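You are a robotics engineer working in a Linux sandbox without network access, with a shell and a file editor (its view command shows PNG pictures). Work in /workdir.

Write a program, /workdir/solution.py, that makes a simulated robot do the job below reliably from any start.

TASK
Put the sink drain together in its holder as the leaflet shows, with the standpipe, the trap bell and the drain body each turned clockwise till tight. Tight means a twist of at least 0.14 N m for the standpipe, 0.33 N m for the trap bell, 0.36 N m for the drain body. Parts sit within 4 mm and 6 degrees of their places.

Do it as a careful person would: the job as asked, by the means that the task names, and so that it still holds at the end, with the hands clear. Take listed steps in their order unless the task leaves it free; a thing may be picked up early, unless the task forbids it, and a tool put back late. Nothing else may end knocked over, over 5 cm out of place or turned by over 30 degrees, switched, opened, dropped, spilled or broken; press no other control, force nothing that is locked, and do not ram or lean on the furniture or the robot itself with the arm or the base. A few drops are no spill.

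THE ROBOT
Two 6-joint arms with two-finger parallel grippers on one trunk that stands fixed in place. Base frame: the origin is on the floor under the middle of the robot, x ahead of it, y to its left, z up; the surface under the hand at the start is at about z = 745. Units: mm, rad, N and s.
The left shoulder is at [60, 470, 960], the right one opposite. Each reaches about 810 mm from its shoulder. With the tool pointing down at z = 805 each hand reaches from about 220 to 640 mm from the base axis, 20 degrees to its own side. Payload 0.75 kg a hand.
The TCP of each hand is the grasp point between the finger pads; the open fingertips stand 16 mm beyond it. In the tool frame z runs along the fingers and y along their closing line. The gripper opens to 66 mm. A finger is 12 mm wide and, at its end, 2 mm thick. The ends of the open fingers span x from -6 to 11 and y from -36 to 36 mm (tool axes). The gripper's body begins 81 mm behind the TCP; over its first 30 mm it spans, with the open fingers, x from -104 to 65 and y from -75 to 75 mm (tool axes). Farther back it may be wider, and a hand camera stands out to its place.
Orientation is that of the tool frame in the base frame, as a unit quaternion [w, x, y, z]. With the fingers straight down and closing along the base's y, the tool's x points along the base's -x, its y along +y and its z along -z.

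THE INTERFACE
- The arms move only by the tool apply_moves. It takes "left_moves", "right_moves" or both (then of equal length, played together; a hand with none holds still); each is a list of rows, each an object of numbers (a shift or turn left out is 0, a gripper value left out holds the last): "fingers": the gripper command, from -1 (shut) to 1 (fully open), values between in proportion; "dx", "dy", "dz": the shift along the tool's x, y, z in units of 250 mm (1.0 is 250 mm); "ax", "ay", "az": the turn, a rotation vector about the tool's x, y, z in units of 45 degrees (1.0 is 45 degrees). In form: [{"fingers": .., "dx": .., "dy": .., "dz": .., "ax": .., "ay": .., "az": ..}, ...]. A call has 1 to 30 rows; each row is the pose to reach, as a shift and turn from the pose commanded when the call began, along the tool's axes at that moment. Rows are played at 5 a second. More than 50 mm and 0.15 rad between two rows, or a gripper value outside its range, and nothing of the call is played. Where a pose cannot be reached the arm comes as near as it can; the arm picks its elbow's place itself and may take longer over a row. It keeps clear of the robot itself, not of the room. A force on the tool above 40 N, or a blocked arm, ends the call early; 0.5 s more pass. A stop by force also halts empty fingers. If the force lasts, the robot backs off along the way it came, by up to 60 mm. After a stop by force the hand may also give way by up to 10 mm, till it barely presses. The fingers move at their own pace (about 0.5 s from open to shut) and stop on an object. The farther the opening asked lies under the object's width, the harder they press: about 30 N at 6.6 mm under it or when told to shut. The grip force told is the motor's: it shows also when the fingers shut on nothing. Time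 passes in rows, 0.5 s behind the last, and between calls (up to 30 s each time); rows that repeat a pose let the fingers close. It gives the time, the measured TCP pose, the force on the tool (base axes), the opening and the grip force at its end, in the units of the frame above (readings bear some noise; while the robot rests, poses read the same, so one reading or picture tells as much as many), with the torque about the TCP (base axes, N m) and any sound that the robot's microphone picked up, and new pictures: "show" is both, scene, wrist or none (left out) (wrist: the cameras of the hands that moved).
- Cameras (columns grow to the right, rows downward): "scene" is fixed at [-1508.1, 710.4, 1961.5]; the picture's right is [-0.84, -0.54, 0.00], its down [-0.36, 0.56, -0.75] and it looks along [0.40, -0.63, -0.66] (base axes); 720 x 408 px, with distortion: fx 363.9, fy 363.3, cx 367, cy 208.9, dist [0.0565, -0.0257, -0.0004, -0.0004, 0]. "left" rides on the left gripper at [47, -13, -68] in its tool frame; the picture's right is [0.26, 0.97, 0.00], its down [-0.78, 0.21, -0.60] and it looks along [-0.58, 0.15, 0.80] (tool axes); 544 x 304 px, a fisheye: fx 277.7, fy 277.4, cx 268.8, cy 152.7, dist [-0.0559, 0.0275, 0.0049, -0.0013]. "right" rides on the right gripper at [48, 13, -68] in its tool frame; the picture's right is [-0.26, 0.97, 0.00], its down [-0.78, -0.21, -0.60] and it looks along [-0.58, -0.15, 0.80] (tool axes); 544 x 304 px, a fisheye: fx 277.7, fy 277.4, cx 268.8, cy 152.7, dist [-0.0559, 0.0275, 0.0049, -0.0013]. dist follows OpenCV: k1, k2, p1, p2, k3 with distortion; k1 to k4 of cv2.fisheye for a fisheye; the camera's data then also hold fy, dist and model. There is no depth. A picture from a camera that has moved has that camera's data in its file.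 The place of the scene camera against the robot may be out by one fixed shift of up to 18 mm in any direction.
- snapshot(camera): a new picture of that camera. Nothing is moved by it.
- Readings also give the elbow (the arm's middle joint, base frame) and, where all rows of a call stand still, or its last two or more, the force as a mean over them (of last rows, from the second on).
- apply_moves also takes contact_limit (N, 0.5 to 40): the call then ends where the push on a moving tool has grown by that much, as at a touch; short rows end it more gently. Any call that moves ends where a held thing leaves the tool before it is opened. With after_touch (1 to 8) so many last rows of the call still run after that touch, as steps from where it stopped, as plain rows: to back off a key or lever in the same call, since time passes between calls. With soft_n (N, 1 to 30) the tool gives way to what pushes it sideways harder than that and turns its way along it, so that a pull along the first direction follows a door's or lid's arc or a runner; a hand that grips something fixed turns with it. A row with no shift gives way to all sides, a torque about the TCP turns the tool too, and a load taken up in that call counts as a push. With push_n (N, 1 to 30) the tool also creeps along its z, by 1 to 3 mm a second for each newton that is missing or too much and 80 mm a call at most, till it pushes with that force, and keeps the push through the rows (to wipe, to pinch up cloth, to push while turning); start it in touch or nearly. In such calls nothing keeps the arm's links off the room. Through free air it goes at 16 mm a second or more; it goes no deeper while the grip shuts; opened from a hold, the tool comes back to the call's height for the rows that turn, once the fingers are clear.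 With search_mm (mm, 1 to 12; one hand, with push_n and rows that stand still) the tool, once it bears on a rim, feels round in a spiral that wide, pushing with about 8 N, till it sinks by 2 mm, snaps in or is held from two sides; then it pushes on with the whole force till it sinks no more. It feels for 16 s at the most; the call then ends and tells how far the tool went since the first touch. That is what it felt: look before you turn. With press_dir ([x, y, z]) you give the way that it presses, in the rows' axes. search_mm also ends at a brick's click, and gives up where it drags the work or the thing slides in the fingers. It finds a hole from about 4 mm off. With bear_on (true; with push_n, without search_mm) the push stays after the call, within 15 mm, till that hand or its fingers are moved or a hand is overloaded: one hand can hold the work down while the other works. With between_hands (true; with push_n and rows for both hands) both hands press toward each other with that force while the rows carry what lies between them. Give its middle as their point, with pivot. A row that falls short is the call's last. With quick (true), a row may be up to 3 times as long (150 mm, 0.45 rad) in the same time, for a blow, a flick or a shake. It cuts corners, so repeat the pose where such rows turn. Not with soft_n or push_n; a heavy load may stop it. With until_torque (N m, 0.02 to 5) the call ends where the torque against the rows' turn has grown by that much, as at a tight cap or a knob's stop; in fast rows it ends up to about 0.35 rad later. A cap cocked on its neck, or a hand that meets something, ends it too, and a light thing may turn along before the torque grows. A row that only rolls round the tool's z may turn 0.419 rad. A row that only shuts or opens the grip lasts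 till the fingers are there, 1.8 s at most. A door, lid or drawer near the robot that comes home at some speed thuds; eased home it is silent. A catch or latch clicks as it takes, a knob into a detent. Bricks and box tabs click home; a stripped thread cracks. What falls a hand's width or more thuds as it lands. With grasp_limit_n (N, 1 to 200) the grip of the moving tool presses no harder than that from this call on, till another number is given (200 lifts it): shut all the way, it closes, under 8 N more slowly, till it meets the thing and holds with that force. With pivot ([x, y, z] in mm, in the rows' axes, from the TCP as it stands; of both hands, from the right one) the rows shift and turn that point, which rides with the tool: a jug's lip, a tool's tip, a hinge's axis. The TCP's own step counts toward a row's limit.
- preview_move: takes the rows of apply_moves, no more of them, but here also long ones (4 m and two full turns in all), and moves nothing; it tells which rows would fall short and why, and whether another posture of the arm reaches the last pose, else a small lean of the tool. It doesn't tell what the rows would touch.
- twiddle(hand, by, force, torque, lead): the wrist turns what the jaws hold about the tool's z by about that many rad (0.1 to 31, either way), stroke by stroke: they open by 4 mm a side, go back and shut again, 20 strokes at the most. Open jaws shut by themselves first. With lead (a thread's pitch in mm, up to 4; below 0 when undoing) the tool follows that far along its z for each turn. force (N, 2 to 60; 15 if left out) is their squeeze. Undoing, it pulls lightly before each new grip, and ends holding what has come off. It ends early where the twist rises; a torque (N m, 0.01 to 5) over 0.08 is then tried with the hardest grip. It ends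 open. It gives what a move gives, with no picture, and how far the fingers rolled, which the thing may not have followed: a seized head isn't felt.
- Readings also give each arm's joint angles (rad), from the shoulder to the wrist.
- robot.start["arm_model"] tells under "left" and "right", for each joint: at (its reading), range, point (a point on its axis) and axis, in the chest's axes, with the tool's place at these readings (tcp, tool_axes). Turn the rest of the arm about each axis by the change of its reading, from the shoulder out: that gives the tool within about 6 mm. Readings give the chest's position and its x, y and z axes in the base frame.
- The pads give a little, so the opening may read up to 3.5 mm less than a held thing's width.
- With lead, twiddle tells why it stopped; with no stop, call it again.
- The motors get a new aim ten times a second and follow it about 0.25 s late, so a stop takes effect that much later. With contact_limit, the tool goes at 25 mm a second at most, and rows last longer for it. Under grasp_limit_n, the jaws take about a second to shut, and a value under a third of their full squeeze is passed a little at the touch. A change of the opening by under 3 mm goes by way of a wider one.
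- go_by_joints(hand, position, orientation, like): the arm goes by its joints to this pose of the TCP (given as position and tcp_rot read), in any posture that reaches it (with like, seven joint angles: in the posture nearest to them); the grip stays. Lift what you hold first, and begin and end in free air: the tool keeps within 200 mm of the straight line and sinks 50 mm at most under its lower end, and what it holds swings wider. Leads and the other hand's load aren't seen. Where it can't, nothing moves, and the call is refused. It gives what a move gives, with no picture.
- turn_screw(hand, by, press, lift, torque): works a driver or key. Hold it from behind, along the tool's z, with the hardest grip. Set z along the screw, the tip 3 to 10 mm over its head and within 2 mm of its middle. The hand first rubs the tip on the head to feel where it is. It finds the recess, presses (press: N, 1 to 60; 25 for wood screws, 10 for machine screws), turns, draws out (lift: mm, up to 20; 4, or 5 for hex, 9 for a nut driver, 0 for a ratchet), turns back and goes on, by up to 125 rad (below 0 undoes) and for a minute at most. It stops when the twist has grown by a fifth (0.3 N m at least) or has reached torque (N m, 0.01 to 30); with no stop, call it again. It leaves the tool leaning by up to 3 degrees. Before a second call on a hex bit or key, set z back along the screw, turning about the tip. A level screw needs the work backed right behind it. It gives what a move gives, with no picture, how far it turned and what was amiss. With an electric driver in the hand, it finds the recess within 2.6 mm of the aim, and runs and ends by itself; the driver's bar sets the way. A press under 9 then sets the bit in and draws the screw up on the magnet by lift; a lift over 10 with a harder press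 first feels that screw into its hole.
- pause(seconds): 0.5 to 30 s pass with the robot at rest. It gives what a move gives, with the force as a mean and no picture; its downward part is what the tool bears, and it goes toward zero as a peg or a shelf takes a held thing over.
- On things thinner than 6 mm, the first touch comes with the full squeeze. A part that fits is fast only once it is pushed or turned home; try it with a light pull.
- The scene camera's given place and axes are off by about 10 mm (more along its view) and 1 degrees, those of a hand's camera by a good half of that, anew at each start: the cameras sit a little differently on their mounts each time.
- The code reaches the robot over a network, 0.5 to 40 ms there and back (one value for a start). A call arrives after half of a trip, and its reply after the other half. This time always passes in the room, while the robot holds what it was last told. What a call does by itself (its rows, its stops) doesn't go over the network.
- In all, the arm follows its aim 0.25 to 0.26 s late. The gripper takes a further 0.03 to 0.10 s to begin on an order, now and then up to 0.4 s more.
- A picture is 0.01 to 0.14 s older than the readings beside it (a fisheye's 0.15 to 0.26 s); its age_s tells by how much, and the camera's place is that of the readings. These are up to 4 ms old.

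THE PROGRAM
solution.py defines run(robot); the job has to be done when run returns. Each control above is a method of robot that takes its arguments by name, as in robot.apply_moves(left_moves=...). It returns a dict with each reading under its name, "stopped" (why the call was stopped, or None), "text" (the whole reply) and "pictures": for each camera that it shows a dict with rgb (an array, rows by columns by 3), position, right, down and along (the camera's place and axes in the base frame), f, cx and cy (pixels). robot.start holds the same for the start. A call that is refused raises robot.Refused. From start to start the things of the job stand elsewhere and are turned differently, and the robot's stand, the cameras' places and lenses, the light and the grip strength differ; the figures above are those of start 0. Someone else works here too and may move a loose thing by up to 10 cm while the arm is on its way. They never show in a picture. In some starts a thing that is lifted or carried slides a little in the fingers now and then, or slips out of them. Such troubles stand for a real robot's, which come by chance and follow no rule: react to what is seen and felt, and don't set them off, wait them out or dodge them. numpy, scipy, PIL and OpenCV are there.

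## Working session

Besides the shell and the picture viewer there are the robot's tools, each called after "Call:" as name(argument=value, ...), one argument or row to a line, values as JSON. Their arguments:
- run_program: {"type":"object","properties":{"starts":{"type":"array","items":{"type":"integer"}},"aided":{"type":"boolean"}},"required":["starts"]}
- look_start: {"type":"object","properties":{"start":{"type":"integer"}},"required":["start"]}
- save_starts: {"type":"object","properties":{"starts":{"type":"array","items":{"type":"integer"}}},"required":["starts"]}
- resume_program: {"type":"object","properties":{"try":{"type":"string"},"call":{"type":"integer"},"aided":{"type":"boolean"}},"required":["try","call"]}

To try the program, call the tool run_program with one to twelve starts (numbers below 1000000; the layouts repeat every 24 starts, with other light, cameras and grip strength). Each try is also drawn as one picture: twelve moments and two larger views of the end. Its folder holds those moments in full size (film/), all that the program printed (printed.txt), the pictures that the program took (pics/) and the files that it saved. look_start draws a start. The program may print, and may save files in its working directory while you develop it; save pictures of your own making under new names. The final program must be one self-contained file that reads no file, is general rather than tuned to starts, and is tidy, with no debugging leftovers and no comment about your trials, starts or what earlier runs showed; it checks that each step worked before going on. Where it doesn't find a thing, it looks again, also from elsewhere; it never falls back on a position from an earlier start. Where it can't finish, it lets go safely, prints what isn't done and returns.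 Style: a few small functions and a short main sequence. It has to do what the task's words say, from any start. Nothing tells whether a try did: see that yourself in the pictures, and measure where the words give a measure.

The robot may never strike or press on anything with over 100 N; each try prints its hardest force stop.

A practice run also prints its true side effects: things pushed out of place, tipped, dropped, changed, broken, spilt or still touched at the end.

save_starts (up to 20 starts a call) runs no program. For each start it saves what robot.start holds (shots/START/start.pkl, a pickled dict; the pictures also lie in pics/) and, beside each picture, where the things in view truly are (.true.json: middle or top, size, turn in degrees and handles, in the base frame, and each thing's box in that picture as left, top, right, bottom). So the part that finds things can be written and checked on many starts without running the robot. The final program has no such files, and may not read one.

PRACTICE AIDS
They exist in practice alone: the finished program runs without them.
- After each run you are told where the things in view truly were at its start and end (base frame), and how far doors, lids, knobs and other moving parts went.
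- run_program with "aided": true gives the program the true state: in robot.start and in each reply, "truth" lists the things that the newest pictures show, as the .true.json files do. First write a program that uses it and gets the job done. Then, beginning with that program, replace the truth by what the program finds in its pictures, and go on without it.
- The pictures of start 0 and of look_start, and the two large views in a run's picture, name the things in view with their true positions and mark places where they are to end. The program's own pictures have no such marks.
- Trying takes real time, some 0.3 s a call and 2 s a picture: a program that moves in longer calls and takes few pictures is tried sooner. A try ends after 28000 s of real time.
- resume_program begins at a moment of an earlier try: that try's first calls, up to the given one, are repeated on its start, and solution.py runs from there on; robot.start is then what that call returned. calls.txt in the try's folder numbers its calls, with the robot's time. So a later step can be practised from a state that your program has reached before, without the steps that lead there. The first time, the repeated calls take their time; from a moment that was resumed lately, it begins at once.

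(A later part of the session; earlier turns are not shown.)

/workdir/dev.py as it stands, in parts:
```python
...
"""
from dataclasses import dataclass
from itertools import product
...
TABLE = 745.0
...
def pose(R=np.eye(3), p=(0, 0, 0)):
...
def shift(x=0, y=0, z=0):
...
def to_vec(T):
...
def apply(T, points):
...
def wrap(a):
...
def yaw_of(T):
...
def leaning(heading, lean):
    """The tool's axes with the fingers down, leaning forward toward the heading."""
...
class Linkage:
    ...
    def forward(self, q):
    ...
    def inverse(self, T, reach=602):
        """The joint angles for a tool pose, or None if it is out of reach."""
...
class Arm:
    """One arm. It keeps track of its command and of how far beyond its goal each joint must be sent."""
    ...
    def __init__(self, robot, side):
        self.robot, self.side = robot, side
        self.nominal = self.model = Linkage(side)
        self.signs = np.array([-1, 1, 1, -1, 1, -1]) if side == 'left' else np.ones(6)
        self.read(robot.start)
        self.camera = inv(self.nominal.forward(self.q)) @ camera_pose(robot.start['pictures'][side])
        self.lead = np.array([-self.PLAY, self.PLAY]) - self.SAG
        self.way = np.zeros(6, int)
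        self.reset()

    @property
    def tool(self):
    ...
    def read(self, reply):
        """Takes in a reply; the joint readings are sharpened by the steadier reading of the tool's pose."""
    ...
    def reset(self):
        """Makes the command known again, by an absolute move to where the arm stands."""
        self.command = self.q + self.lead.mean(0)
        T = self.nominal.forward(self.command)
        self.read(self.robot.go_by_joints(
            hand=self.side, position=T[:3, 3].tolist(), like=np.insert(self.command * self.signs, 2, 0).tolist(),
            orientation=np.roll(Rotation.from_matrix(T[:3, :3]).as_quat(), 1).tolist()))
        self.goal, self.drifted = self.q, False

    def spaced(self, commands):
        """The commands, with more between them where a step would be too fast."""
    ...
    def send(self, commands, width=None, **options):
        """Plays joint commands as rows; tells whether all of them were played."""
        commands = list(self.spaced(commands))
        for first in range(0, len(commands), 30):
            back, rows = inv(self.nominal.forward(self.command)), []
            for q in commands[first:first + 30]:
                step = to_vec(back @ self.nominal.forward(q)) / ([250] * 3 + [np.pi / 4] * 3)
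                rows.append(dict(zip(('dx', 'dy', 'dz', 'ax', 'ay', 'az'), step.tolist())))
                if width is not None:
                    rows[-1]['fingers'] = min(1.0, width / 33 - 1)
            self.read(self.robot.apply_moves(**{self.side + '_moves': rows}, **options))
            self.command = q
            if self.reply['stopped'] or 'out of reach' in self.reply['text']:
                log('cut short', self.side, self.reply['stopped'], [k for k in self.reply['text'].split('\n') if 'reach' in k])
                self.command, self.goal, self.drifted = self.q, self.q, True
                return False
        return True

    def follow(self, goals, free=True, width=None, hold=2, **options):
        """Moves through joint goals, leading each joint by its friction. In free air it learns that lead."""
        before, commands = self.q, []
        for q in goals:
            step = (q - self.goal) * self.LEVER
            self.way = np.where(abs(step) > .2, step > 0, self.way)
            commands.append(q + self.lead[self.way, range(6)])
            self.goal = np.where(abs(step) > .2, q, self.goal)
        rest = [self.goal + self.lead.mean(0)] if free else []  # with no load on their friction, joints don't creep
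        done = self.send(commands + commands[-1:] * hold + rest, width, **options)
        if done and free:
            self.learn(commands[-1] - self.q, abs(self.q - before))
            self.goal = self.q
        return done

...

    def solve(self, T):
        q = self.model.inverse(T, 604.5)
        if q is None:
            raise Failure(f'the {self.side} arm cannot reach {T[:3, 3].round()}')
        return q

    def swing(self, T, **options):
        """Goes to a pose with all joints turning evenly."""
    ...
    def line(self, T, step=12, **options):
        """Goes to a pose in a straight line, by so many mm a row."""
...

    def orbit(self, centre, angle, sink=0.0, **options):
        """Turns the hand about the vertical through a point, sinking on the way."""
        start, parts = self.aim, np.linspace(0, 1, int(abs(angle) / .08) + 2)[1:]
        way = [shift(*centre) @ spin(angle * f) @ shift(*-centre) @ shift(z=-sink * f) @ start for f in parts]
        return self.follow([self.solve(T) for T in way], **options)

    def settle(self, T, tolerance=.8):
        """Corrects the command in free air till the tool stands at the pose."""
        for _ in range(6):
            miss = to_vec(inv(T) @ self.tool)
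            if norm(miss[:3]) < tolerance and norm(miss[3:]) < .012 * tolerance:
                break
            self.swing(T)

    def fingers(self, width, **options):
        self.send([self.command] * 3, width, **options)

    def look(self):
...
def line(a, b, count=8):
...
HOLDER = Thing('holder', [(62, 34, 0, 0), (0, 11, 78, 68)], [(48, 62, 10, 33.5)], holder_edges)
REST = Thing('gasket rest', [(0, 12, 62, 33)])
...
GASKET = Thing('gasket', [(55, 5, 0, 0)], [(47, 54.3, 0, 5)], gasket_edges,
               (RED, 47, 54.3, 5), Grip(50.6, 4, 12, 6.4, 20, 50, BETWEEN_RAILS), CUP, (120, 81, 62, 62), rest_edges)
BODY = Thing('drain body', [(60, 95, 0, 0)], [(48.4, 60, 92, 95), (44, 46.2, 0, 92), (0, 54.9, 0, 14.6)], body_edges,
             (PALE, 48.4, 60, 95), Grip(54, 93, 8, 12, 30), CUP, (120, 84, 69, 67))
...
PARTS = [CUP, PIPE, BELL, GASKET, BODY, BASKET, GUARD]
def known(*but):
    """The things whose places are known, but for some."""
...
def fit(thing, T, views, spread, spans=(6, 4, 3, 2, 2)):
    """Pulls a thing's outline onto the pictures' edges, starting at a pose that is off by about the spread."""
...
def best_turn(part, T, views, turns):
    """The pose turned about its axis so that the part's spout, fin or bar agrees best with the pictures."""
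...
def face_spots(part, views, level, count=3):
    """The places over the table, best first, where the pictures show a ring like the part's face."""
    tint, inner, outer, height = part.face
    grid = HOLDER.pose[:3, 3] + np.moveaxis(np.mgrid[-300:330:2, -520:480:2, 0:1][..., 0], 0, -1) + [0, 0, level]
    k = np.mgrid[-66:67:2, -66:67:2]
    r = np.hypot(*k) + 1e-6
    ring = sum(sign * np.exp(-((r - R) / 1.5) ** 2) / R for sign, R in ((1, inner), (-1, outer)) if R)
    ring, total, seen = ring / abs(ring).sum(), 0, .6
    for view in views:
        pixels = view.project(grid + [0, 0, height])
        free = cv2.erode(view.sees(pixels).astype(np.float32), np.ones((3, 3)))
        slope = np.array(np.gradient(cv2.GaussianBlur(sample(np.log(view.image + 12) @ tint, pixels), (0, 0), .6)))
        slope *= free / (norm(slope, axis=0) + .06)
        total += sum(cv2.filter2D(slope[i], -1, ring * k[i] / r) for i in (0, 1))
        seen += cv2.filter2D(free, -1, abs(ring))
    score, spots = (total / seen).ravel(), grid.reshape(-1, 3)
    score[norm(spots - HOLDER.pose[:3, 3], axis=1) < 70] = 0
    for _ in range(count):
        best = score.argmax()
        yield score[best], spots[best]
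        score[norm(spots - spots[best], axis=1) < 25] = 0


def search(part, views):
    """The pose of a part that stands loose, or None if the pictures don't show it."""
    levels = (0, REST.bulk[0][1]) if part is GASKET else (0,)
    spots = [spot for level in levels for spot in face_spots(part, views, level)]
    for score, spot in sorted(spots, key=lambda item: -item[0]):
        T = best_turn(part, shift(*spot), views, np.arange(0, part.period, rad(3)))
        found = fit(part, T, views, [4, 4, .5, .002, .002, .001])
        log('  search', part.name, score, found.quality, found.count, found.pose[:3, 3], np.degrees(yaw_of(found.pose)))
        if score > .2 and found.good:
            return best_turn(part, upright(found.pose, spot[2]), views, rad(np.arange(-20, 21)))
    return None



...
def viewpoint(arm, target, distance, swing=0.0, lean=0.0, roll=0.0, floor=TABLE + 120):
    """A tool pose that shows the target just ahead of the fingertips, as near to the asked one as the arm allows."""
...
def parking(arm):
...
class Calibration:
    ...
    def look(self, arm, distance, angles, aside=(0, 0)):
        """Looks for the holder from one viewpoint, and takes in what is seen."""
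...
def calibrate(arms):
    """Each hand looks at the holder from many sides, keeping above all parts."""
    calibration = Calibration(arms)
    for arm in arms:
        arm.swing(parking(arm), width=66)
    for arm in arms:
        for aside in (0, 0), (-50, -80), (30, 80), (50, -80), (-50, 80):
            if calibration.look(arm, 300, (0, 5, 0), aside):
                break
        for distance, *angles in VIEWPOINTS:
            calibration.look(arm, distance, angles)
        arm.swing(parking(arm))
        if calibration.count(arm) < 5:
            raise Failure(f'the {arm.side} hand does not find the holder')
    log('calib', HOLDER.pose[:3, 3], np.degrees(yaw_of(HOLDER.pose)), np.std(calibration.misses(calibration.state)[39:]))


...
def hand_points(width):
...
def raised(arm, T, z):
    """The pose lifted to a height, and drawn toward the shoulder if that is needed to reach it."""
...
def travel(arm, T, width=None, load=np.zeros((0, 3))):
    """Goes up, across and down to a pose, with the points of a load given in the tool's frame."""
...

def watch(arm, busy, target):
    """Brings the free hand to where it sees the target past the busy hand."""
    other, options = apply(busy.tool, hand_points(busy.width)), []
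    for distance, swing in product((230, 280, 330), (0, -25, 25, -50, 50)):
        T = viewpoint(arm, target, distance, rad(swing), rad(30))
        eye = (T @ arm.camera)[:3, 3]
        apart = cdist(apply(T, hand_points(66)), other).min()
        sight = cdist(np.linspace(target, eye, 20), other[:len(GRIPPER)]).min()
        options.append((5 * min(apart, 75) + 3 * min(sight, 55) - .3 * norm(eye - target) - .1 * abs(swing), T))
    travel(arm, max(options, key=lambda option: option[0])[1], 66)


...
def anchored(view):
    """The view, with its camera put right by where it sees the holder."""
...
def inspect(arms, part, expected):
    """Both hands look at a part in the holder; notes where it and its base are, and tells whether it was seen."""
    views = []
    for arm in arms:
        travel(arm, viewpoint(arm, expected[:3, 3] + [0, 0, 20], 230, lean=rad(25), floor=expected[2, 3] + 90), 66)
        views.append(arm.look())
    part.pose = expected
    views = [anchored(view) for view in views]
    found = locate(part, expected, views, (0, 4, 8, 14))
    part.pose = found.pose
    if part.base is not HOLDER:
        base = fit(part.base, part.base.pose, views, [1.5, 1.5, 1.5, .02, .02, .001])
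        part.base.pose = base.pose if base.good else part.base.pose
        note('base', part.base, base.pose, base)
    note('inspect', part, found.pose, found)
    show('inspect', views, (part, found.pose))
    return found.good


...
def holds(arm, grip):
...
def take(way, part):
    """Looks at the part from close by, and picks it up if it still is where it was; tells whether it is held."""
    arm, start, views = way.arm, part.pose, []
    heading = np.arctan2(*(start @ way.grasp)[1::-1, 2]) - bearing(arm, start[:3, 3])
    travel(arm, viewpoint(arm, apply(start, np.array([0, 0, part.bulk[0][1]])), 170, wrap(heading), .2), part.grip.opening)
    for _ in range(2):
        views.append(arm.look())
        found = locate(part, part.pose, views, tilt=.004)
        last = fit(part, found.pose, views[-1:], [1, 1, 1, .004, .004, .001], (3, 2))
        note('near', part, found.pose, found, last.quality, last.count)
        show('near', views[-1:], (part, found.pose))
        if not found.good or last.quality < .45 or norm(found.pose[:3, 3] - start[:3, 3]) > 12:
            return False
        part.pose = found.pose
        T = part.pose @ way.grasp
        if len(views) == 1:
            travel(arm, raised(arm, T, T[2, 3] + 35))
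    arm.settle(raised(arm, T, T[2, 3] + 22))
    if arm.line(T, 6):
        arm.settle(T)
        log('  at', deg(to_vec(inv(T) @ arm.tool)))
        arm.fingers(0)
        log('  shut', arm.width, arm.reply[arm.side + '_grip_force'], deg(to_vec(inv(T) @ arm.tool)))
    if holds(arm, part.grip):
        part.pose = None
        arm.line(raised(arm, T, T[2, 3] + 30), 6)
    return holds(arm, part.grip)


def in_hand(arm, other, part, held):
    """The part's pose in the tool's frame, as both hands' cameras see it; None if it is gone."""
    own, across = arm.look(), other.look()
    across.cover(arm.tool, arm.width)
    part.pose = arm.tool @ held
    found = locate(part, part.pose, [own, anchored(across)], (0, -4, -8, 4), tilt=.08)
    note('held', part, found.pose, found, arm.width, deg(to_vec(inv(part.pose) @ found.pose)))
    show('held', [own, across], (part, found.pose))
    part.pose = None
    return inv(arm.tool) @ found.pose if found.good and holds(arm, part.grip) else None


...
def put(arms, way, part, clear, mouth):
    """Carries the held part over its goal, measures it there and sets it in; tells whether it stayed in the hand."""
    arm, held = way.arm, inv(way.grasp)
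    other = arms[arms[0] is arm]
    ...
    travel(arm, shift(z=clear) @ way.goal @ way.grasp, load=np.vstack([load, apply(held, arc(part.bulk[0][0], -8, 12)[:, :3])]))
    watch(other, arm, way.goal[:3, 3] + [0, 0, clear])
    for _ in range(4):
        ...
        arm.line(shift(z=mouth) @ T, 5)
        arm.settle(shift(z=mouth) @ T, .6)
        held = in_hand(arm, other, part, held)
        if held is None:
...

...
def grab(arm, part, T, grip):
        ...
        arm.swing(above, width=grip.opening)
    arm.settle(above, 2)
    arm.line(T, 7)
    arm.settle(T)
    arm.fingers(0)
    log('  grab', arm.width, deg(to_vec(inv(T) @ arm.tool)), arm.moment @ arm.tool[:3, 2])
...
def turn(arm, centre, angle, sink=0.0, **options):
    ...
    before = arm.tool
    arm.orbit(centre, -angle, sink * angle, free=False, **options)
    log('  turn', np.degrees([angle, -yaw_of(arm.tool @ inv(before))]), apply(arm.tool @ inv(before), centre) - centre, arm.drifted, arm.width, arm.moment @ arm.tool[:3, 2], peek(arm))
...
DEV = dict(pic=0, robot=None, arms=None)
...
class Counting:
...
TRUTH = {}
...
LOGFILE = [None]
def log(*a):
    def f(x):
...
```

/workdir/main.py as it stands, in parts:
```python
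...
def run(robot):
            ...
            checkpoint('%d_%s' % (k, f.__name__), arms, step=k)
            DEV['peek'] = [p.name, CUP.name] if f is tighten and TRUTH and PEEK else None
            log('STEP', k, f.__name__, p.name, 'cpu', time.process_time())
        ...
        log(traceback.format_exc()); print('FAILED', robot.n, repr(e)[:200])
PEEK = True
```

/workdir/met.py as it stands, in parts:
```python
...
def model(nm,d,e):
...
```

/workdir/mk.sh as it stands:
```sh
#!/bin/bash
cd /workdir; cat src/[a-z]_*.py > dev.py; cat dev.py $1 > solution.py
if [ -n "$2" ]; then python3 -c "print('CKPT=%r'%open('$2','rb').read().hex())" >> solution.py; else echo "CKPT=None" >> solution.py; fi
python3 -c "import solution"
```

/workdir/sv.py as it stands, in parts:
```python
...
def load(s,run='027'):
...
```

```bash
cd /workdir; cat > t.py <<'E'
from dev import *
import re
out,S=pickle.load(open('runs/029_start1/out.pkl','rb'))
P=hand_points(66);res=[]
for C,Lt,Ts,text in out:
    m=re.search(r'\(row (\d+): ([^;]*);',text)
    if not m or 'other arm' not in m[2]: continue
    k=int(m[1])-1
    if k==0: continue
    D=cdist(apply(Ts[k],P),apply(Lt,P));i,j=np.unravel_index(D.argmin(),D.shape)
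    res.append((D.min(),cdist(apply(Ts[k],P),apply(C,P)).min(),P[i],P[j]))
res.sort(key=lambda r:-r[0])
print(len(res),np.round([r[0] for r in res]))
for r in res[:8]: print(*r)
for seq in S:
    print(' '.join('%.1f'%norm(s[0]) for s in seq),'| sh',' '.join('%+.1f'%s[1][1] for s in seq),'| el',' '.join('%+.1f'%s[1][2] for s in seq),'| w',' '.join('%+.1f'%s[1][0] for s in seq))
E
python3 t.py
```

```text
35 [16. 11. 10.  9.  9.  9.  8.  8.  8.  7.  7.  6.  6.  6.  6.  6.  6.  5.  5.  5.  5.  4.  4.  4.  4.  4.  4.  4.  3.  3.  3.  3.  3.  3.  3.]
15.997486393946533 11.580463582229935 [ 9.  33.  16.5] [   0.   -37.5 -108. ]
11.437894935520298 11.347001222773361 [ -3.  -33.   16.5] [-28.   -56.25 -76.  ]
10.345857933286014 3.6167459744216357 [ -9.75  50.12 -27.38] [  30.  -30. -180.]
9.481216058438179 0.7128567820982467 [-5.25 40.38  1.88] [  0.   -56.25 -76.  ]
8.884840302395363 2.0185570030899993 [13.   33.    1.88] [  30.  -30. -140.]
8.692474028961264 6.415789709118328 [-50. -22. -92.] [ -30.  -30. -220.]
7.743729821250334 3.0668771791824034 [ -9.75  50.12 -27.38] [-28.  -37.5 -76. ]
7.617568441726937 5.061624933114596 [13.   40.38  1.88] [   0.   -37.5 -108. ]
1.2 2.0 2.9 1.3 3.6 1.3 1.1 | sh -2.4 -3.0 -2.8 +0.2 +0.1 +0.4 -0.3 | el +4.0 +7.9 +7.0 -3.2 +7.2 +4.0 +1.5 | w +0.5 -1.2 +0.9 +0.8 +0.8 -0.4 -1.2
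2.7 1.3 1.8 1.5 1.1 1.1 2.0 | sh +1.7 +0.1 -1.8 -1.6 -0.6 +1.3 +1.1 | el -1.6 -1.1 -0.8 -0.1 +1.8 +0.2 -6.0 | w -1.6 -2.0 -1.1 +0.1 +1.1 -1.9 +0.1
1.5 1.3 3.0 3.3 3.9 2.8 1.4 | sh +3.5 +3.2 +3.1 -7.7 -7.5 +3.1 +2.8 | el -8.8 -3.7 +4.4 +2.7 +2.9 +0.9 -2.7 | w -0.6 +0.2 +0.9 -1.0 -0.8 +1.4 +0.6
3.7 8.4 3.2 1.8 1.5 4.8 3.8 | sh +8.3 +8.1 +6.5 +3.9 -2.1 -0.6 -1.5 | el -5.1 +8.2 -4.1 -2.2 +7.8 -14.6 -7.2 | w +1.0 -0.6 -0.3 +1.4 +1.6 +1.7 +1.2
9.7 3.7 1.0 0.5 2.6 0.9 1.3 | sh -10.5 -2.1 -2.3 +0.4 -4.0 -1.8 +6.1 | el -8.2 +12.1 +4.2 +0.1 -1.3 +1.8 -14.1 | w -2.7 +2.2 +0.1 +0.1 +0.3 +0.3 -1.1
8.7 1.7 3.1 1.0 2.8 2.5 0.9 | sh -4.0 -4.0 -3.8 -2.7 +8.2 +0.8 +0.5 | el -16.9 +6.8 -2.0 +3.2 -11.6 +6.2 -4.8 | w +0.2 -0.4 -0.2 -0.2 -0.5 -0.2 -0.2
8.1 4.1 2.3 4.3 0.9 1.1 0.7 | sh -13.8 +3.4 +0.6 -5.2 -1.0 -1.0 -0.8 | el +1.3 +3.1 +1.3 +1.0 +0.0 -0.8 +3.0 | w -1.9 -0.1 +0.3 +3.1 +1.6 -0.2 -1.6
9.3 1.8 1.6 1.8 1.9 1.2 1.2 | sh -12.6 +3.7 +0.7 -2.6 -2.6 -2.2 -1.2 | el -5.5 -2.2 +4.3 -0.7 +1.0 -0.2 -2.1 | w +0.3 +0.0 +0.0 -2.4 -2.2 +0.3 +0.9
4.9 2.6 2.2 1.4 1.0 1.8 2.2 | sh -8.9 -5.8 +5.5 +4.7 +3.8 +0.2 -9.4 | el +1.8 +3.3 -4.7 -4.5 -4.5 -4.7 +13.5 | w +1.2 +0.2 -0.3 -0.1 -0.3 -0.0 -0.6
2.3 4.0 0.1 1.2 1.0 1.5 1.0 | sh +5.7 +1.5 -0.4 +0.2 +0.3 -0.5 -0.1 | el -9.8 +8.1 +1.2 -2.4 -1.8 +1.4 -2.1 | w +1.4 +1.4 +0.1 +0.7 +0.9 -2.8 -1.9
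8.3 1.1 1.5 2.2 1.1 0.5 0.3 | sh -12.7 +0.1 +3.0 -1.5 -1.0 -0.7 +0.0 | el -4.6 +0.8 -6.5 +1.0 +0.7 -0.0 +0.1 | w -1.9 -2.3 +1.3 +0.5 -1.4 -0.3 -0.7
2.8 2.2 3.3 2.2 2.3 2.1 1.8 | sh +4.3 +4.8 +4.2 +4.1 +3.6 -3.2 -2.9 | el -0.4 -3.3 -0.0 -0.4 +0.1 +6.1 +2.9 | w +1.4 +1.4 -3.4 -0.2 +0.3 +2.1 +1.4
4.6 2.8 0.4 1.7 0.5 2.1 1.2 | sh -9.3 +1.3 -2.5 -2.3 -0.1 +0.6 +0.4 | el +4.1 +3.6 +5.4 -0.9 -0.5 +3.7 -4.3 | w +1.4 +0.9 -0.1 -1.3 -1.3 +0.8 -0.3
0.9 2.3 1.4 1.7 1.1 0.9 0.9 | sh +1.9 -3.6 -4.2 -1.1 +2.6 +2.2 +1.4 | el -4.6 +6.3 +5.8 -2.6 -3.1 -2.9 +0.7 | w +1.7 -2.8 -2.7 +0.1 +0.6 +0.8 -0.1
```

```bash
cd /workdir; cat > m.py <<'E'
def follow2(self, goals, free=True, width=None, hold=2, **options):
    V = self.V
    before, commands, moving = self.q, [], np.zeros(6, bool)
    for q in goals:
        step = (q - self.goal) * self.LEVER
        go = abs(step) > V['thr']
        moving |= go
        self.way, self.goal = np.where(go, step > 0, self.way), np.where(go, q, self.goal)
        commands.append(q + np.where(moving, self.lead[self.way, range(6)], self.lead.mean(0)))
    rest = self.goal + self.lead.mean(0)
    last = commands[-1]
    pre = list(np.linspace(self.command, commands[0], V['ramp'] + 1)[1:-1])
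    post = list(np.linspace(last, rest, V['ramp'] + 1)[1:]) if V['relax'] else []
    done = self.send(pre + commands + [last] * V['hold'] + post, width, **options)
    lead, moved = last - self.q, abs(self.q - before)
    sign, now, back = 2 * self.way - 1, (self.way, range(6)), (1 - self.way, range(6))
    new = np.where(moving & ((moved > .001) | ((lead - self.lead[now]) * sign > 0)), lead, self.lead[now])
    self.lead[now] += (new - self.lead[now]) * np.where(moved > .012, 1, V['gain'])
    self.lead[back] = np.where(moved > .06, lead - 1.7 * self.PLAY * sign, self.lead[back])
    self.lead = np.clip(self.lead, -self.SAG - 2 * self.PLAY - .008, -self.SAG + 2 * self.PLAY + .008)
    self.goal = self.q
    return done
VS = [dict(thr=.5, ramp=1, relax=1, hold=2, gain=1), dict(thr=.5, ramp=1, relax=1, hold=2, gain=.5), dict(thr=.5, ramp=3, relax=1, hold=2, gain=.7), dict(thr=.5, ramp=1, relax=0, hold=3, gain=.7), dict(thr=.5, ramp=3, relax=1, hold=5, gain=.7), dict(thr=.9, ramp=3, relax=1, hold=2, gain=.7)]
def run(robot):
    L, R = arms = [Arm(robot, 'left'), Arm(robot, 'right')]
    k = int(round(abs(robot.start['left_position'][0]) * 10 + abs(robot.start['right_position'][1]) * 10))
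    rng = np.random.default_rng(k); S = []
    for a in arms: a.swing(parking(a), width=66)
    Arm.follow = follow2
    while len(S) < 12:
        T = pose(leaning(rad(rng.uniform(10, 80)), rad(rng.uniform(20, 45))), [rng.uniform(440, 520), rng.uniform(-60, -10), rng.uniform(880, 900)])
        if R.model.inverse(shift(z=30) @ T) is None: continue
        R.V = VS[len(S) % 6]
        R.swing(shift(z=30) @ T); R.line(T, 5); seq = []
        for _ in range(7):
            seq.append(((R.tool - T)[:3, 3], (R.q - R.solve(T)) * 1e3, R.lead.copy() * 1e3, R.way.copy())); R.swing(T)
        R.line(shift(z=-6) @ T, 3); seq.append(((R.tool - shift(z=-6) @ T)[:3, 3],))
        S.append(seq)
    pickle.dump(S, open('out.pkl', 'wb'))
E
./mk.sh m.py
```

```text
(no output)
```

Call:
run_program(
  starts=[0,1,2,3,4,5],
)

```text
start 0: the program ran to its end; ended at 253 s after 124 calls; force stops 0; side effects: none; picture: runs/030_start0/film.png
truly, at the start (base frame, mm): trap cup middle [439.0, 241.0, 778.0], turned -63.0 degrees; gasket middle [332.0, -247.0, 759.0], turned -71.0 degrees; strainer basket middle [485.0, -254.0, 763.0], turned -119.0 degrees; splash guard middle [289.0, -50.0, 758.0], turned 99.0 degrees; standpipe middle [438.0, -141.0, 767.0], turned 175.0 degrees; trap bell middle [295.0, 65.0, 774.0], turned -94.0 degrees; drain body middle [647.0, -311.0, 792.0], turned -16.0 degrees; gasket rest middle [332.0, -247.0, 751.0], turned -71.0 degrees; leaflet middle [716.0, 66.0, 878.0], turned -85.0 degrees; valve plate middle [361.0, -515.0, 750.0], turned -90.0 degrees; dark post middle [525.0, -555.0, 824.0], turned -90.0 degrees; pale post middle [585.0, -555.0, 827.0], turned -90.0 degrees
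truly, at the end (base frame, mm): trap cup middle [439.0, 241.0, 778.0], turned -63.0 degrees; gasket middle [332.0, -247.0, 759.0], turned -71.0 degrees; strainer basket middle [485.0, -254.0, 763.0], turned -119.0 degrees; splash guard middle [289.0, -50.0, 758.0], turned 99.0 degrees; standpipe middle [438.0, -141.0, 767.0], turned 175.0 degrees; trap bell middle [295.0, 65.0, 774.0], turned -94.0 degrees; drain body middle [647.0, -311.0, 792.0], turned -16.0 degrees; leaflet middle [716.0, 66.0, 878.0], turned -85.0 degrees; gasket rest middle [332.0, -247.0, 751.0], turned -71.0 degrees

start 1: the program ran to its end; ended at 257 s after 124 calls; force stops 0; side effects: none; picture: runs/030_start1/film.png
truly, at the start (base frame, mm): trap cup middle [590.0, 181.0, 778.0], turned -82.0 degrees; gasket middle [394.0, -253.0, 759.0], turned -80.0 degrees; strainer basket middle [643.0, -405.0, 763.0], turned -104.0 degrees; splash guard middle [409.0, 118.0, 758.0], turned -13.0 degrees; standpipe middle [399.0, -100.0, 767.0], turned 61.0 degrees; trap bell middle [397.0, 243.0, 774.0], turned 8.0 degrees; drain body middle [605.0, -234.0, 792.0], turned 113.0 degrees; gasket rest middle [394.0, -253.0, 751.0], turned -80.0 degrees; valve plate middle [461.0, -565.0, 750.0], turned -90.0 degrees
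truly, at the end (base frame, mm): trap cup middle [590.0, 181.0, 778.0], turned -82.0 degrees; gasket middle [394.0, -253.0, 759.0], turned -80.0 degrees; strainer basket middle [643.0, -405.0, 763.0], turned -104.0 degrees; splash guard middle [409.0, 118.0, 758.0], turned -13.0 degrees; standpipe middle [399.0, -100.0, 767.0], turned 61.0 degrees; trap bell middle [397.0, 243.0, 774.0], turned 8.0 degrees; drain body middle [605.0, -234.0, 792.0], turned 113.0 degrees; gasket rest middle [394.0, -253.0, 751.0], turned -80.0 degrees; leaflet middle [857.0, 12.0, 878.0], turned -95.0 degrees

start 2: the program ran to its end; ended at 258 s after 124 calls; force stops 0; side effects: none; picture: runs/030_start2/film.png
truly, at the start (base frame, mm): trap cup middle [519.0, 272.0, 778.0], turned -66.0 degrees; gasket middle [409.0, -159.0, 759.0], turned -99.0 degrees; strainer basket middle [417.0, -316.0, 763.0], turned -74.0 degrees; splash guard middle [326.0, 3.0, 758.0], turned 63.0 degrees; standpipe middle [400.0, 369.0, 767.0], turned -64.0 degrees; trap bell middle [369.0, 171.0, 774.0], turned -59.0 degrees; drain body middle [572.0, -94.0, 792.0], turned 98.0 degrees; gasket rest middle [409.0, -159.0, 751.0], turned -99.0 degrees
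truly, at the end (base frame, mm): trap cup middle [519.0, 272.0, 778.0], turned -66.0 degrees; gasket middle [409.0, -159.0, 759.0], turned -99.0 degrees; strainer basket middle [417.0, -316.0, 763.0], turned -74.0 degrees; splash guard middle [326.0, 3.0, 758.0], turned 63.0 degrees; standpipe middle [400.0, 369.0, 767.0], turned -64.0 degrees; trap bell middle [369.0, 171.0, 774.0], turned -59.0 degrees; drain body middle [572.0, -94.0, 792.0], turned 98.0 degrees; gasket rest middle [409.0, -159.0, 751.0], turned -99.0 degrees; leaflet middle [798.0, -39.0, 878.0], turned -78.0 degrees; valve plate middle [411.0, -465.0, 750.0], turned -90.0 degrees

start 3: the program ran to its end; ended at 261 s after 124 calls; force stops 0; side effects: none; picture: runs/030_start3/film.png
truly, at the start (base frame, mm): trap cup middle [570.0, 255.0, 778.0], turned -75.0 degrees; gasket middle [394.0, -208.0, 759.0], turned -94.0 degrees; strainer basket middle [604.0, -333.0, 763.0], turned -101.0 degrees; splash guard middle [388.0, -22.0, 758.0], turned 79.0 degrees; standpipe middle [483.0, 121.0, 767.0], turned 162.0 degrees; trap bell middle [419.0, 284.0, 774.0], turned -28.0 degrees; drain body middle [613.0, -187.0, 792.0], turned 104.0 degrees; drip valve middle [385.0, -820.0, 777.0], turned -90.0 degrees; valve holder middle [385.0, -820.0, 763.0], turned -90.0 degrees; wide ring plate middle [449.0, -665.0, 750.0], turned 90.0 degrees; tower base middle [545.0, -850.0, 762.0], turned -90.0 degrees; dark post middle [625.0, -675.0, 824.0], turned -90.0 degrees; valve plate middle [461.0, -515.0, 750.0], turned -90.0 degrees; dark post middle [625.0, -615.0, 824.0], turned -90.0 degrees; dark post middle [625.0, -555.0, 824.0], turned -90.0 degrees; gasket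 rest middle [394.0, -208.0, 751.0], turned -94.0 degrees
truly, at the end (base frame, mm): trap cup middle [570.0, 255.0, 778.0], turned -75.0 degrees; gasket middle [394.0, -208.0, 759.0], turned -94.0 degrees; strainer basket middle [604.0, -333.0, 763.0], turned -101.0 degrees; splash guard middle [388.0, -22.0, 758.0], turned 79.0 degrees; standpipe middle [483.0, 121.0, 767.0], turned 162.0 degrees; trap bell middle [419.0, 284.0, 774.0], turned -28.0 degrees; drain body middle [613.0, -187.0, 792.0], turned 104.0 degrees; gasket rest middle [394.0, -208.0, 751.0], turned -94.0 degrees; leaflet middle [841.0, 105.0, 878.0], turned -79.0 degrees

start 4: the program crashed; ended at 206 s after 105 calls; force stops 0; side effects: none; picture: runs/030_start4/film.png
truly, at the start (base frame, mm): trap cup middle [518.0, 217.0, 778.0], turned -104.0 degrees; gasket middle [323.0, -247.0, 759.0], turned -105.0 degrees; strainer basket middle [513.0, -331.0, 763.0], turned -71.0 degrees; splash guard middle [301.0, 54.0, 758.0], turned -63.0 degrees; standpipe middle [400.0, 128.0, 767.0], turned -179.0 degrees; trap bell middle [301.0, 177.0, 774.0], turned -146.0 degrees; drain body middle [545.0, -182.0, 792.0], turned -78.0 degrees; gasket rest middle [323.0, -247.0, 751.0], turned -105.0 degrees; valve plate middle [361.0, -515.0, 750.0], turned -90.0 degrees; leaflet middle [756.0, -87.0, 878.0], turned -88.0 degrees; dark post middle [525.0, -555.0, 824.0], turned -90.0 degrees
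truly, at the end (base frame, mm): trap cup middle [518.0, 217.0, 778.0], turned -104.0 degrees; gasket middle [323.0, -247.0, 759.0], turned -105.0 degrees; strainer basket middle [513.0, -331.0, 763.0], turned -71.0 degrees; splash guard middle [301.0, 54.0, 758.0], turned -63.0 degrees; standpipe middle [400.0, 128.0, 767.0], turned -179.0 degrees; trap bell middle [301.0, 177.0, 774.0], turned -146.0 degrees; drain body middle [545.0, -182.0, 792.0], turned -78.0 degrees; gasket rest middle [323.0, -247.0, 751.0], turned -105.0 degrees; leaflet middle [756.0, -87.0, 878.0], turned -88.0 degrees
Traceback (most recent call last):
  File "solution.py", line 1262, in run
    R.swing(shift(z=30) @ T); R.line(T, 5); seq = []
                              ~~~~~~^^^^^^
  File "solution.py", line 225, in line
    return self.follow([self.solve(start @ from_vec(v * (k + 1) / count)) for k in range(count)], **options)
                        ~~~~~~~~~~^^^^^^^^^^^^^^^^^^^^^^^^^^^^^^^^^^^^^^^
  File "solution.py", line 213, in solve
    raise Failure(f'the {self.side} arm cannot reach {T[:3, 3].round()}')
<run_path>.Failure: the right arm cannot reach [456. -23. 895.]

start 5: the program ran to its end; ended at 253 s after 124 calls; force stops 0; side effects: none; picture: runs/030_start5/film.png
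truly, at the start (base frame, mm): trap cup middle [553.0, 282.0, 778.0], turned -85.0 degrees; gasket middle [415.0, -81.0, 759.0], turned -78.0 degrees; strainer basket middle [537.0, -231.0, 763.0], turned -108.0 degrees; splash guard middle [413.0, 346.0, 758.0], turned -98.0 degrees; standpipe middle [553.0, 400.0, 767.0], turned 152.0 degrees; trap bell middle [394.0, 125.0, 774.0], turned -78.0 degrees; drain body middle [590.0, -73.0, 792.0], turned -149.0 degrees; gasket rest middle [415.0, -81.0, 751.0], turned -78.0 degrees; valve plate middle [461.0, -415.0, 750.0], turned -90.0 degrees; leaflet middle [812.0, 188.0, 878.0], turned -95.0 degrees
truly, at the end (base frame, mm): trap cup middle [553.0, 282.0, 778.0], turned -85.0 degrees; gasket middle [415.0, -81.0, 759.0], turned -78.0 degrees; strainer basket middle [537.0, -231.0, 763.0], turned -108.0 degrees; splash guard middle [413.0, 346.0, 758.0], turned -98.0 degrees; standpipe middle [553.0, 400.0, 767.0], turned 152.0 degrees; trap bell middle [394.0, 125.0, 774.0], turned -78.0 degrees; drain body middle [590.0, -73.0, 792.0], turned -149.0 degrees; gasket rest middle [415.0, -81.0, 751.0], turned -78.0 degrees; valve plate middle [461.0, -415.0, 750.0], turned -90.0 degrees; leaflet middle [812.0, 188.0, 878.0], turned -95.0 degrees; dark post middle [625.0, -455.0, 824.0], turned -90.0 degrees; pale post middle [685.0, -455.0, 827.0], turned -90.0 degrees
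```

```bash
cd /workdir; cat > t.py <<'E'
from dev import *
import glob
S=[pickle.load(open(f,'rb')) for f in glob.glob('runs/030_*/out.pkl')]
for v in range(6):
    E=np.array([[s[0] for s in seq] for A in S for seq in A[v::6]])
    print(v,'h',np.sqrt((E[...,:2]**2).sum(-1).mean(0)),'z',np.sqrt((E[...,2]**2).mean(0)), 'P(h<1)',(norm(E[:,2:7,:2],axis=-1)<1).mean().round(2))
E
python3 t.py
```

```text
0 h [2.01 1.1  0.95 1.16 1.17 0.95 1.11 1.08] z [4.31 1.64 0.95 1.58 1.61 0.82 0.94 0.86] P(h<1) 0.58
1 h [1.59 1.11 1.48 1.07 0.83 0.92 0.93 0.89] z [3.43 1.07 1.9  1.42 0.95 0.86 0.77 0.75] P(h<1) 0.64
2 h [1.68 1.02 1.08 0.89 1.02 0.71 0.61 0.89] z [4.86 1.48 0.94 0.76 1.03 0.74 0.76 0.81] P(h<1) 0.7
3 h [1.48 1.06 1.27 0.86 1.06 1.39 1.09 1.36] z [4.66 1.84 1.43 1.21 1.13 1.97 1.44 1.4 ] P(h<1) 0.66
4 h [1.35 1.19 1.22 1.15 0.63 0.77 0.71 1.22] z [4.84 0.89 1.19 1.12 0.66 1.4  1.64 1.33] P(h<1) 0.8
5 h [1.31 0.96 1.06 0.97 0.93 0.95 0.91 1.26] z [4.48 1.   1.17 0.67 0.75 0.7  0.85 1.23] P(h<1) 0.66
```

```bash
cd /workdir; python3 - <<'E'
p='src/a_core.py';s=open(p).read()
a=s.index("    def follow(self");b=s.index("    def solve(self")
s=s[:a]+'''    def follow(self, goals, free=True, width=None, **options):
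        """Moves through joint goals, leading each joint by its friction. In free air it learns that lead."""
        before, commands, moving = self.q, [], np.zeros(6, bool)
        for q in goals:
            go = abs(q - self.goal) * self.LEVER > .5
            self.way, self.goal, moving = np.where(go, q > self.goal, self.way), np.where(go, q, self.goal), moving | go
            commands.append(q + np.where(moving, self.lead[self.way, range(6)], self.lead.mean(0)))
        last = commands[-1]
        commands = [*np.linspace(self.command, commands[0], 4)[1:-1], *commands, last, last]
        if free:  # with no load on their friction, the joints don't creep
            commands += [*np.linspace(last, self.goal + self.lead.mean(0), 4)[1:]]
        done = self.send(commands, width, **options)
        if done and free:
            self.learn(last - self.q, abs(self.q - before), moving & (not self.drifted))
            self.goal = self.q
        return done

    def learn(self, lead, moved, asked):
        """Notes how far the command led the joints that were asked to move."""
        sign, now, back = 2 * self.way - 1, (self.way, range(6)), (1 - self.way, range(6))
        news = lead - self.lead[now]
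        self.lead[now] += news * (asked & ((moved > .001) | (news * sign > 0))) * np.where(moved > .012, 1, .7)
        self.lead[back] = np.where(asked & (moved > .06), lead - 1.8 * self.PLAY * sign, self.lead[back])
        self.lead = np.clip(self.lead, -self.SAG - 2 * self.PLAY - .008, -self.SAG + 2 * self.PLAY + .008)

'''+s[b:]
a=s.index("    def settle(self");b=s.index("    def fingers(self")
s=s[:a]+'''    def settle(self, T, tolerance=.9):
        """Corrects the command in free air till the tool stands at the pose; its height counts half."""
        for k in range(9):
            miss = np.r_[(self.tool - T)[:3, 3] * [1, 1, .5], 60 * to_vec(inv(T) @ self.tool)[3:]]
            if norm(miss) < tolerance + .1 * k:
                break
            self.swing(T)

'''+s[b:]
s=s.replace("""        self.command = self.q + self.lead.mean(0)
        T = self.nominal.forward(self.command)
        self.read(self.robot.go_by_joints(
            hand=self.side, position=T[:3, 3].tolist(), like=np.insert(self.command * self.signs, 2, 0).tolist(),
            orientation=np.roll(Rotation.from_matrix(T[:3, :3]).as_quat(), 1).tolist()))
        self.goal, self.drifted = self.q, False
""","""        command = self.q + self.lead.mean(0)
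        T = self.nominal.forward(command)
        with suppress(self.robot.Refused):
            self.read(self.robot.go_by_joints(
                hand=self.side, position=T[:3, 3].tolist(), like=np.insert(command * self.signs, 2, 0).tolist(),
                orientation=np.roll(Rotation.from_matrix(T[:3, :3]).as_quat(), 1).tolist()))
            self.command, self.goal, self.drifted = command, self.q, False
""")
s=s.replace("        self.way = np.zeros(6, int)\n        self.reset()","        self.way = np.zeros(6, int)\n        self.command, self.goal, self.drifted = self.q, self.q, True\n        self.reset()")
s=s.replace("from dataclasses import dataclass","from contextlib import suppress\nfrom dataclasses import dataclass")
s=s.replace("if 'reach' in k])","if 'reach' in k], self.q, commands[0], commands[-1], DEV['robot'].n)")
s=s.replace("""    def orbit(self, centre, angle, sink=0.0, **options):
        \"\"\"Turns the hand about the vertical through a point, sinking on the way.\"\"\"
        start, parts = self.aim, np.linspace(0, 1, int(abs(angle) / .08) + 2)[1:]""","""    def orbit(self, centre, angle, sink=0.0, press=0.0, **options):
        \"\"\"Turns the hand about the vertical through a point; it presses down at once, and sinks on the way.\"\"\"
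        start, parts = shift(z=-press) @ self.aim, np.linspace(0, 1, int(abs(angle) / .08) + 2)[1:]""")
open(p,'w').write(s)

p='src/b_vision.py';s=open(p).read()
s=s.replace("""    score[norm(spots - HOLDER.pose[:3, 3], axis=1) < 70] = 0
""","""    for other in known(part, REST):
        score[norm(spots[:, :2] - other.pose[:2, 3], axis=1) < other.bulk[0][0]] = 0
""")
a=s.index("def search(part");
s=s[:a]+'''def search(part, views):
    """The pose of a part that stands loose, or None if the pictures don't show it."""
    levels = (0, REST.bulk[0][1]) if part is GASKET else (0,)
    spots, fits = [spot for level in levels for spot in face_spots(part, views, level)], []
    for score, spot in sorted(spots, key=lambda item: -item[0]):
        if score > .2 and all(f.quality < .8 for f in fits):
            T = best_turn(part, shift(*spot), views, np.arange(0, part.period, rad(4)))
            fits.append(fit(part, T, views, [4, 4, .02, .0001, .0001, .001]))
            log('  search', part.name, score, fits[-1].quality, fits[-1].count, fits[-1].pose[:3, 3])
    found = max((f for f in fits if f.good), key=lambda f: f.quality, default=None)
    return found and best_turn(part, found.pose, views, rad(np.arange(-20, 21)))
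'''
open(p,'w').write(s)

p='src/e_task.py';s=open(p).read()
s=s.replace("""    for arm in arms:
        travel(arm, viewpoint(arm, expected[:3, 3] + [0, 0, 20], 230, lean=rad(25), floor=expected[2, 3] + 90), 66)
        views.append(arm.look())
    part.pose = expected
    views = [anchored(view) for view in views]
""","""    part.pose, middle = expected, expected[:3, 3] + [0, 0, part.bulk[0][1] / 2]
    first, second = sorted(arms, key=lambda arm: norm(arm.tool[:3, 3] - middle))
    watch(first, second, middle, 260)
    watch(second, first, middle, 260)
    views = [anchored(first.look()), anchored(second.look())]
""").replace("""and tells whether it was seen.\"\"\"
    views = []
""","""and tells whether it was seen.\"\"\"
""")
s=s.replace("170, wrap(heading), .2), part.grip.opening)","170, wrap(heading), .2), 66)")
s=s.replace("travel(arm, raised(arm, T, T[2, 3] + 35))","travel(arm, raised(arm, T, T[2, 3] + 30), part.grip.opening)")
s=s.replace("arm.settle(raised(arm, T, T[2, 3] + 22))","arm.settle(raised(arm, T, T[2, 3] + 22), 1.5)")
s=s.replace("""    return inv(arm.tool) @ found.pose if found.good and holds(arm, part.grip) else None""","""    return None if not holds(arm, part.grip) else inv(arm.tool) @ found.pose if found.good else held""")
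s=s.replace("watch(other, arm, way.goal[:3, 3] + [0, 0, clear])","watch(other, arm, way.goal[:3, 3] + [0, 0, clear], 230)")
s=s.replace("arm.settle(shift(z=mouth) @ T, .6)\n        held","arm.settle(shift(z=mouth) @ T, 1.5)\n        held").replace("arm.settle(shift(z=mouth) @ T, .6)","arm.settle(shift(z=mouth) @ T, .7)")
s=s.replace("""    arm.orbit(centre, -angle, sink * angle, free=False, **options)""","""    arm.orbit(centre, -angle, sink * angle, 2 * (sink > 0), free=False, **options)""")
s=s.replace("    arm.line(T, 7)\n    arm.settle(T)\n","    arm.line(T, 7)\n    arm.settle(T, 1.2)\n").replace("arm.settle(above, 2)","arm.settle(above, 3)")
open(p,'w').write(s)

p='src/d_plan.py';s=open(p).read()
s=s.replace("def watch(arm, busy, target):","def watch(arm, busy, target, least):").replace("product((230, 280, 330), (0, -25, 25, -50, 50))","product(least + np.arange(0, 130, 40), (0, -25, 25, -50, 50))")
s=s.replace("T = viewpoint(arm, target, distance, rad(swing), rad(30))\n","T = viewpoint(arm, target, distance, rad(swing), rad(30), floor=max(TABLE + 120, target[2] + 30))\n")
open(p,'w').write(s)
E
sed -i 's/^PEEK = True/PEEK = True/' main.py
python3 - <<'E'
p='/workdir/main.py';s=open(p).read()
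s=s.replace("if f is tighten and TRUTH and PEEK","if f is tighten and p is BODY and TRUTH and PEEK")
open(p,'w').write(s)
E
./mk.sh main.py; cat > t.py <<'E'
from sv import *
import dev,time,sys
LOGFILE[0]=open('/dev/null','w')
for s in range(12):
    V,A,T=load(s);t0=time.time()
    for t in (HOLDER,REST,*PARTS): t.pose=None
    HOLDER.pose=T['holder'];row=[]
    for p in sorted(PARTS,key=lambda p:-p.bulk[0][1]):
        p.pose=search(p,V[:6])
        if p.pose is None: row.append(p.name[-4:]+' NONE');continue
        e=norm(p.pose[:3,3]-T[p.name][:3,3]);y=np.degrees((yaw_of(p.pose)-yaw_of(T[p.name])+p.period/2)%p.period-p.period/2)
        row.append('%s %.1f'%(p.name[-4:],e)+(' (%+.1f)'%y if p.key else ''))
    print(s,' | '.join(row),'%.1fs'%(time.time()-t0))
E
python3 t.py
```

```text
0 body 0.5 |  cup 0.8 (+1.1) | bell 0.4 (+0.1) | pipe 0.3 | sket 1.0 (+0.1) | uard 0.5 | sket 0.2 (+0.1) 6.0s
1 body 2.9 |  cup 1.7 (+3.2) | bell 2.3 (+3.2) | pipe 2.2 | sket 6.1 (+0.2) | uard 1.7 | sket 3.1 (+0.2) 6.0s
2 body 0.5 |  cup 1.9 (+3.9) | bell 1.5 (-2.1) | pipe 2.0 | sket 0.4 (+0.9) | uard 0.2 | sket 0.4 (-0.1) 4.8s
3 body 0.7 |  cup 0.4 (+0.7) | bell 0.4 (-0.3) | pipe 0.5 | sket 2.1 (+0.7) | uard 0.4 | sket 0.7 (+0.7) 5.9s
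4 body 0.9 |  cup 0.8 (+1.4) | bell 0.7 (+0.4) | pipe 0.5 | sket 0.6 (-0.6) | uard 0.5 | sket 0.5 (+0.4) 4.9s
5 body 0.4 |  cup 1.7 (-1.0) | bell 0.9 (+2.0) | pipe 0.2 | sket 0.3 (-1.0) | uard 1.1 | sket 0.9 (+0.0) 4.8s
6 body 0.5 |  cup 0.3 (+1.7) | bell 0.3 (-4.3) | pipe 0.4 | sket 0.1 (-0.3) | uard 0.2 | sket 0.2 (-0.3) 5.8s
7 body 0.6 |  cup 0.5 (+1.7) | bell 0.9 (+0.7) | pipe 0.7 | sket 0.2 (-1.3) | uard 0.1 | sket 0.3 (-0.3) 5.1s
8 body 1.2 |  cup 0.8 (+2.2) | bell 0.9 (+0.2) | pipe 0.5 | sket 2.3 (-0.8) | uard 0.7 | sket 0.7 (+0.2) 5.3s
9 body 1.2 |  cup 1.5 (+3.0) | bell 0.7 (+2.0) | pipe 1.7 | sket 2.0 (+1.0) | uard 1.1 | sket 2.2 (-0.0) 8.3s
10 body 1.2 |  cup 3.0 (+3.0) | bell 1.0 (+3.0) | pipe 0.1 | sket 1.1 (-0.0) | uard 0.3 | sket 1.1 (-0.0) 5.5s
11 body 0.4 |  cup 0.6 (+2.2) | bell 0.6 (+3.2) | pipe 0.8 | sket 1.0 (+0.2) | uard 0.6 | sket 0.3 (+0.2) 6.1s
```

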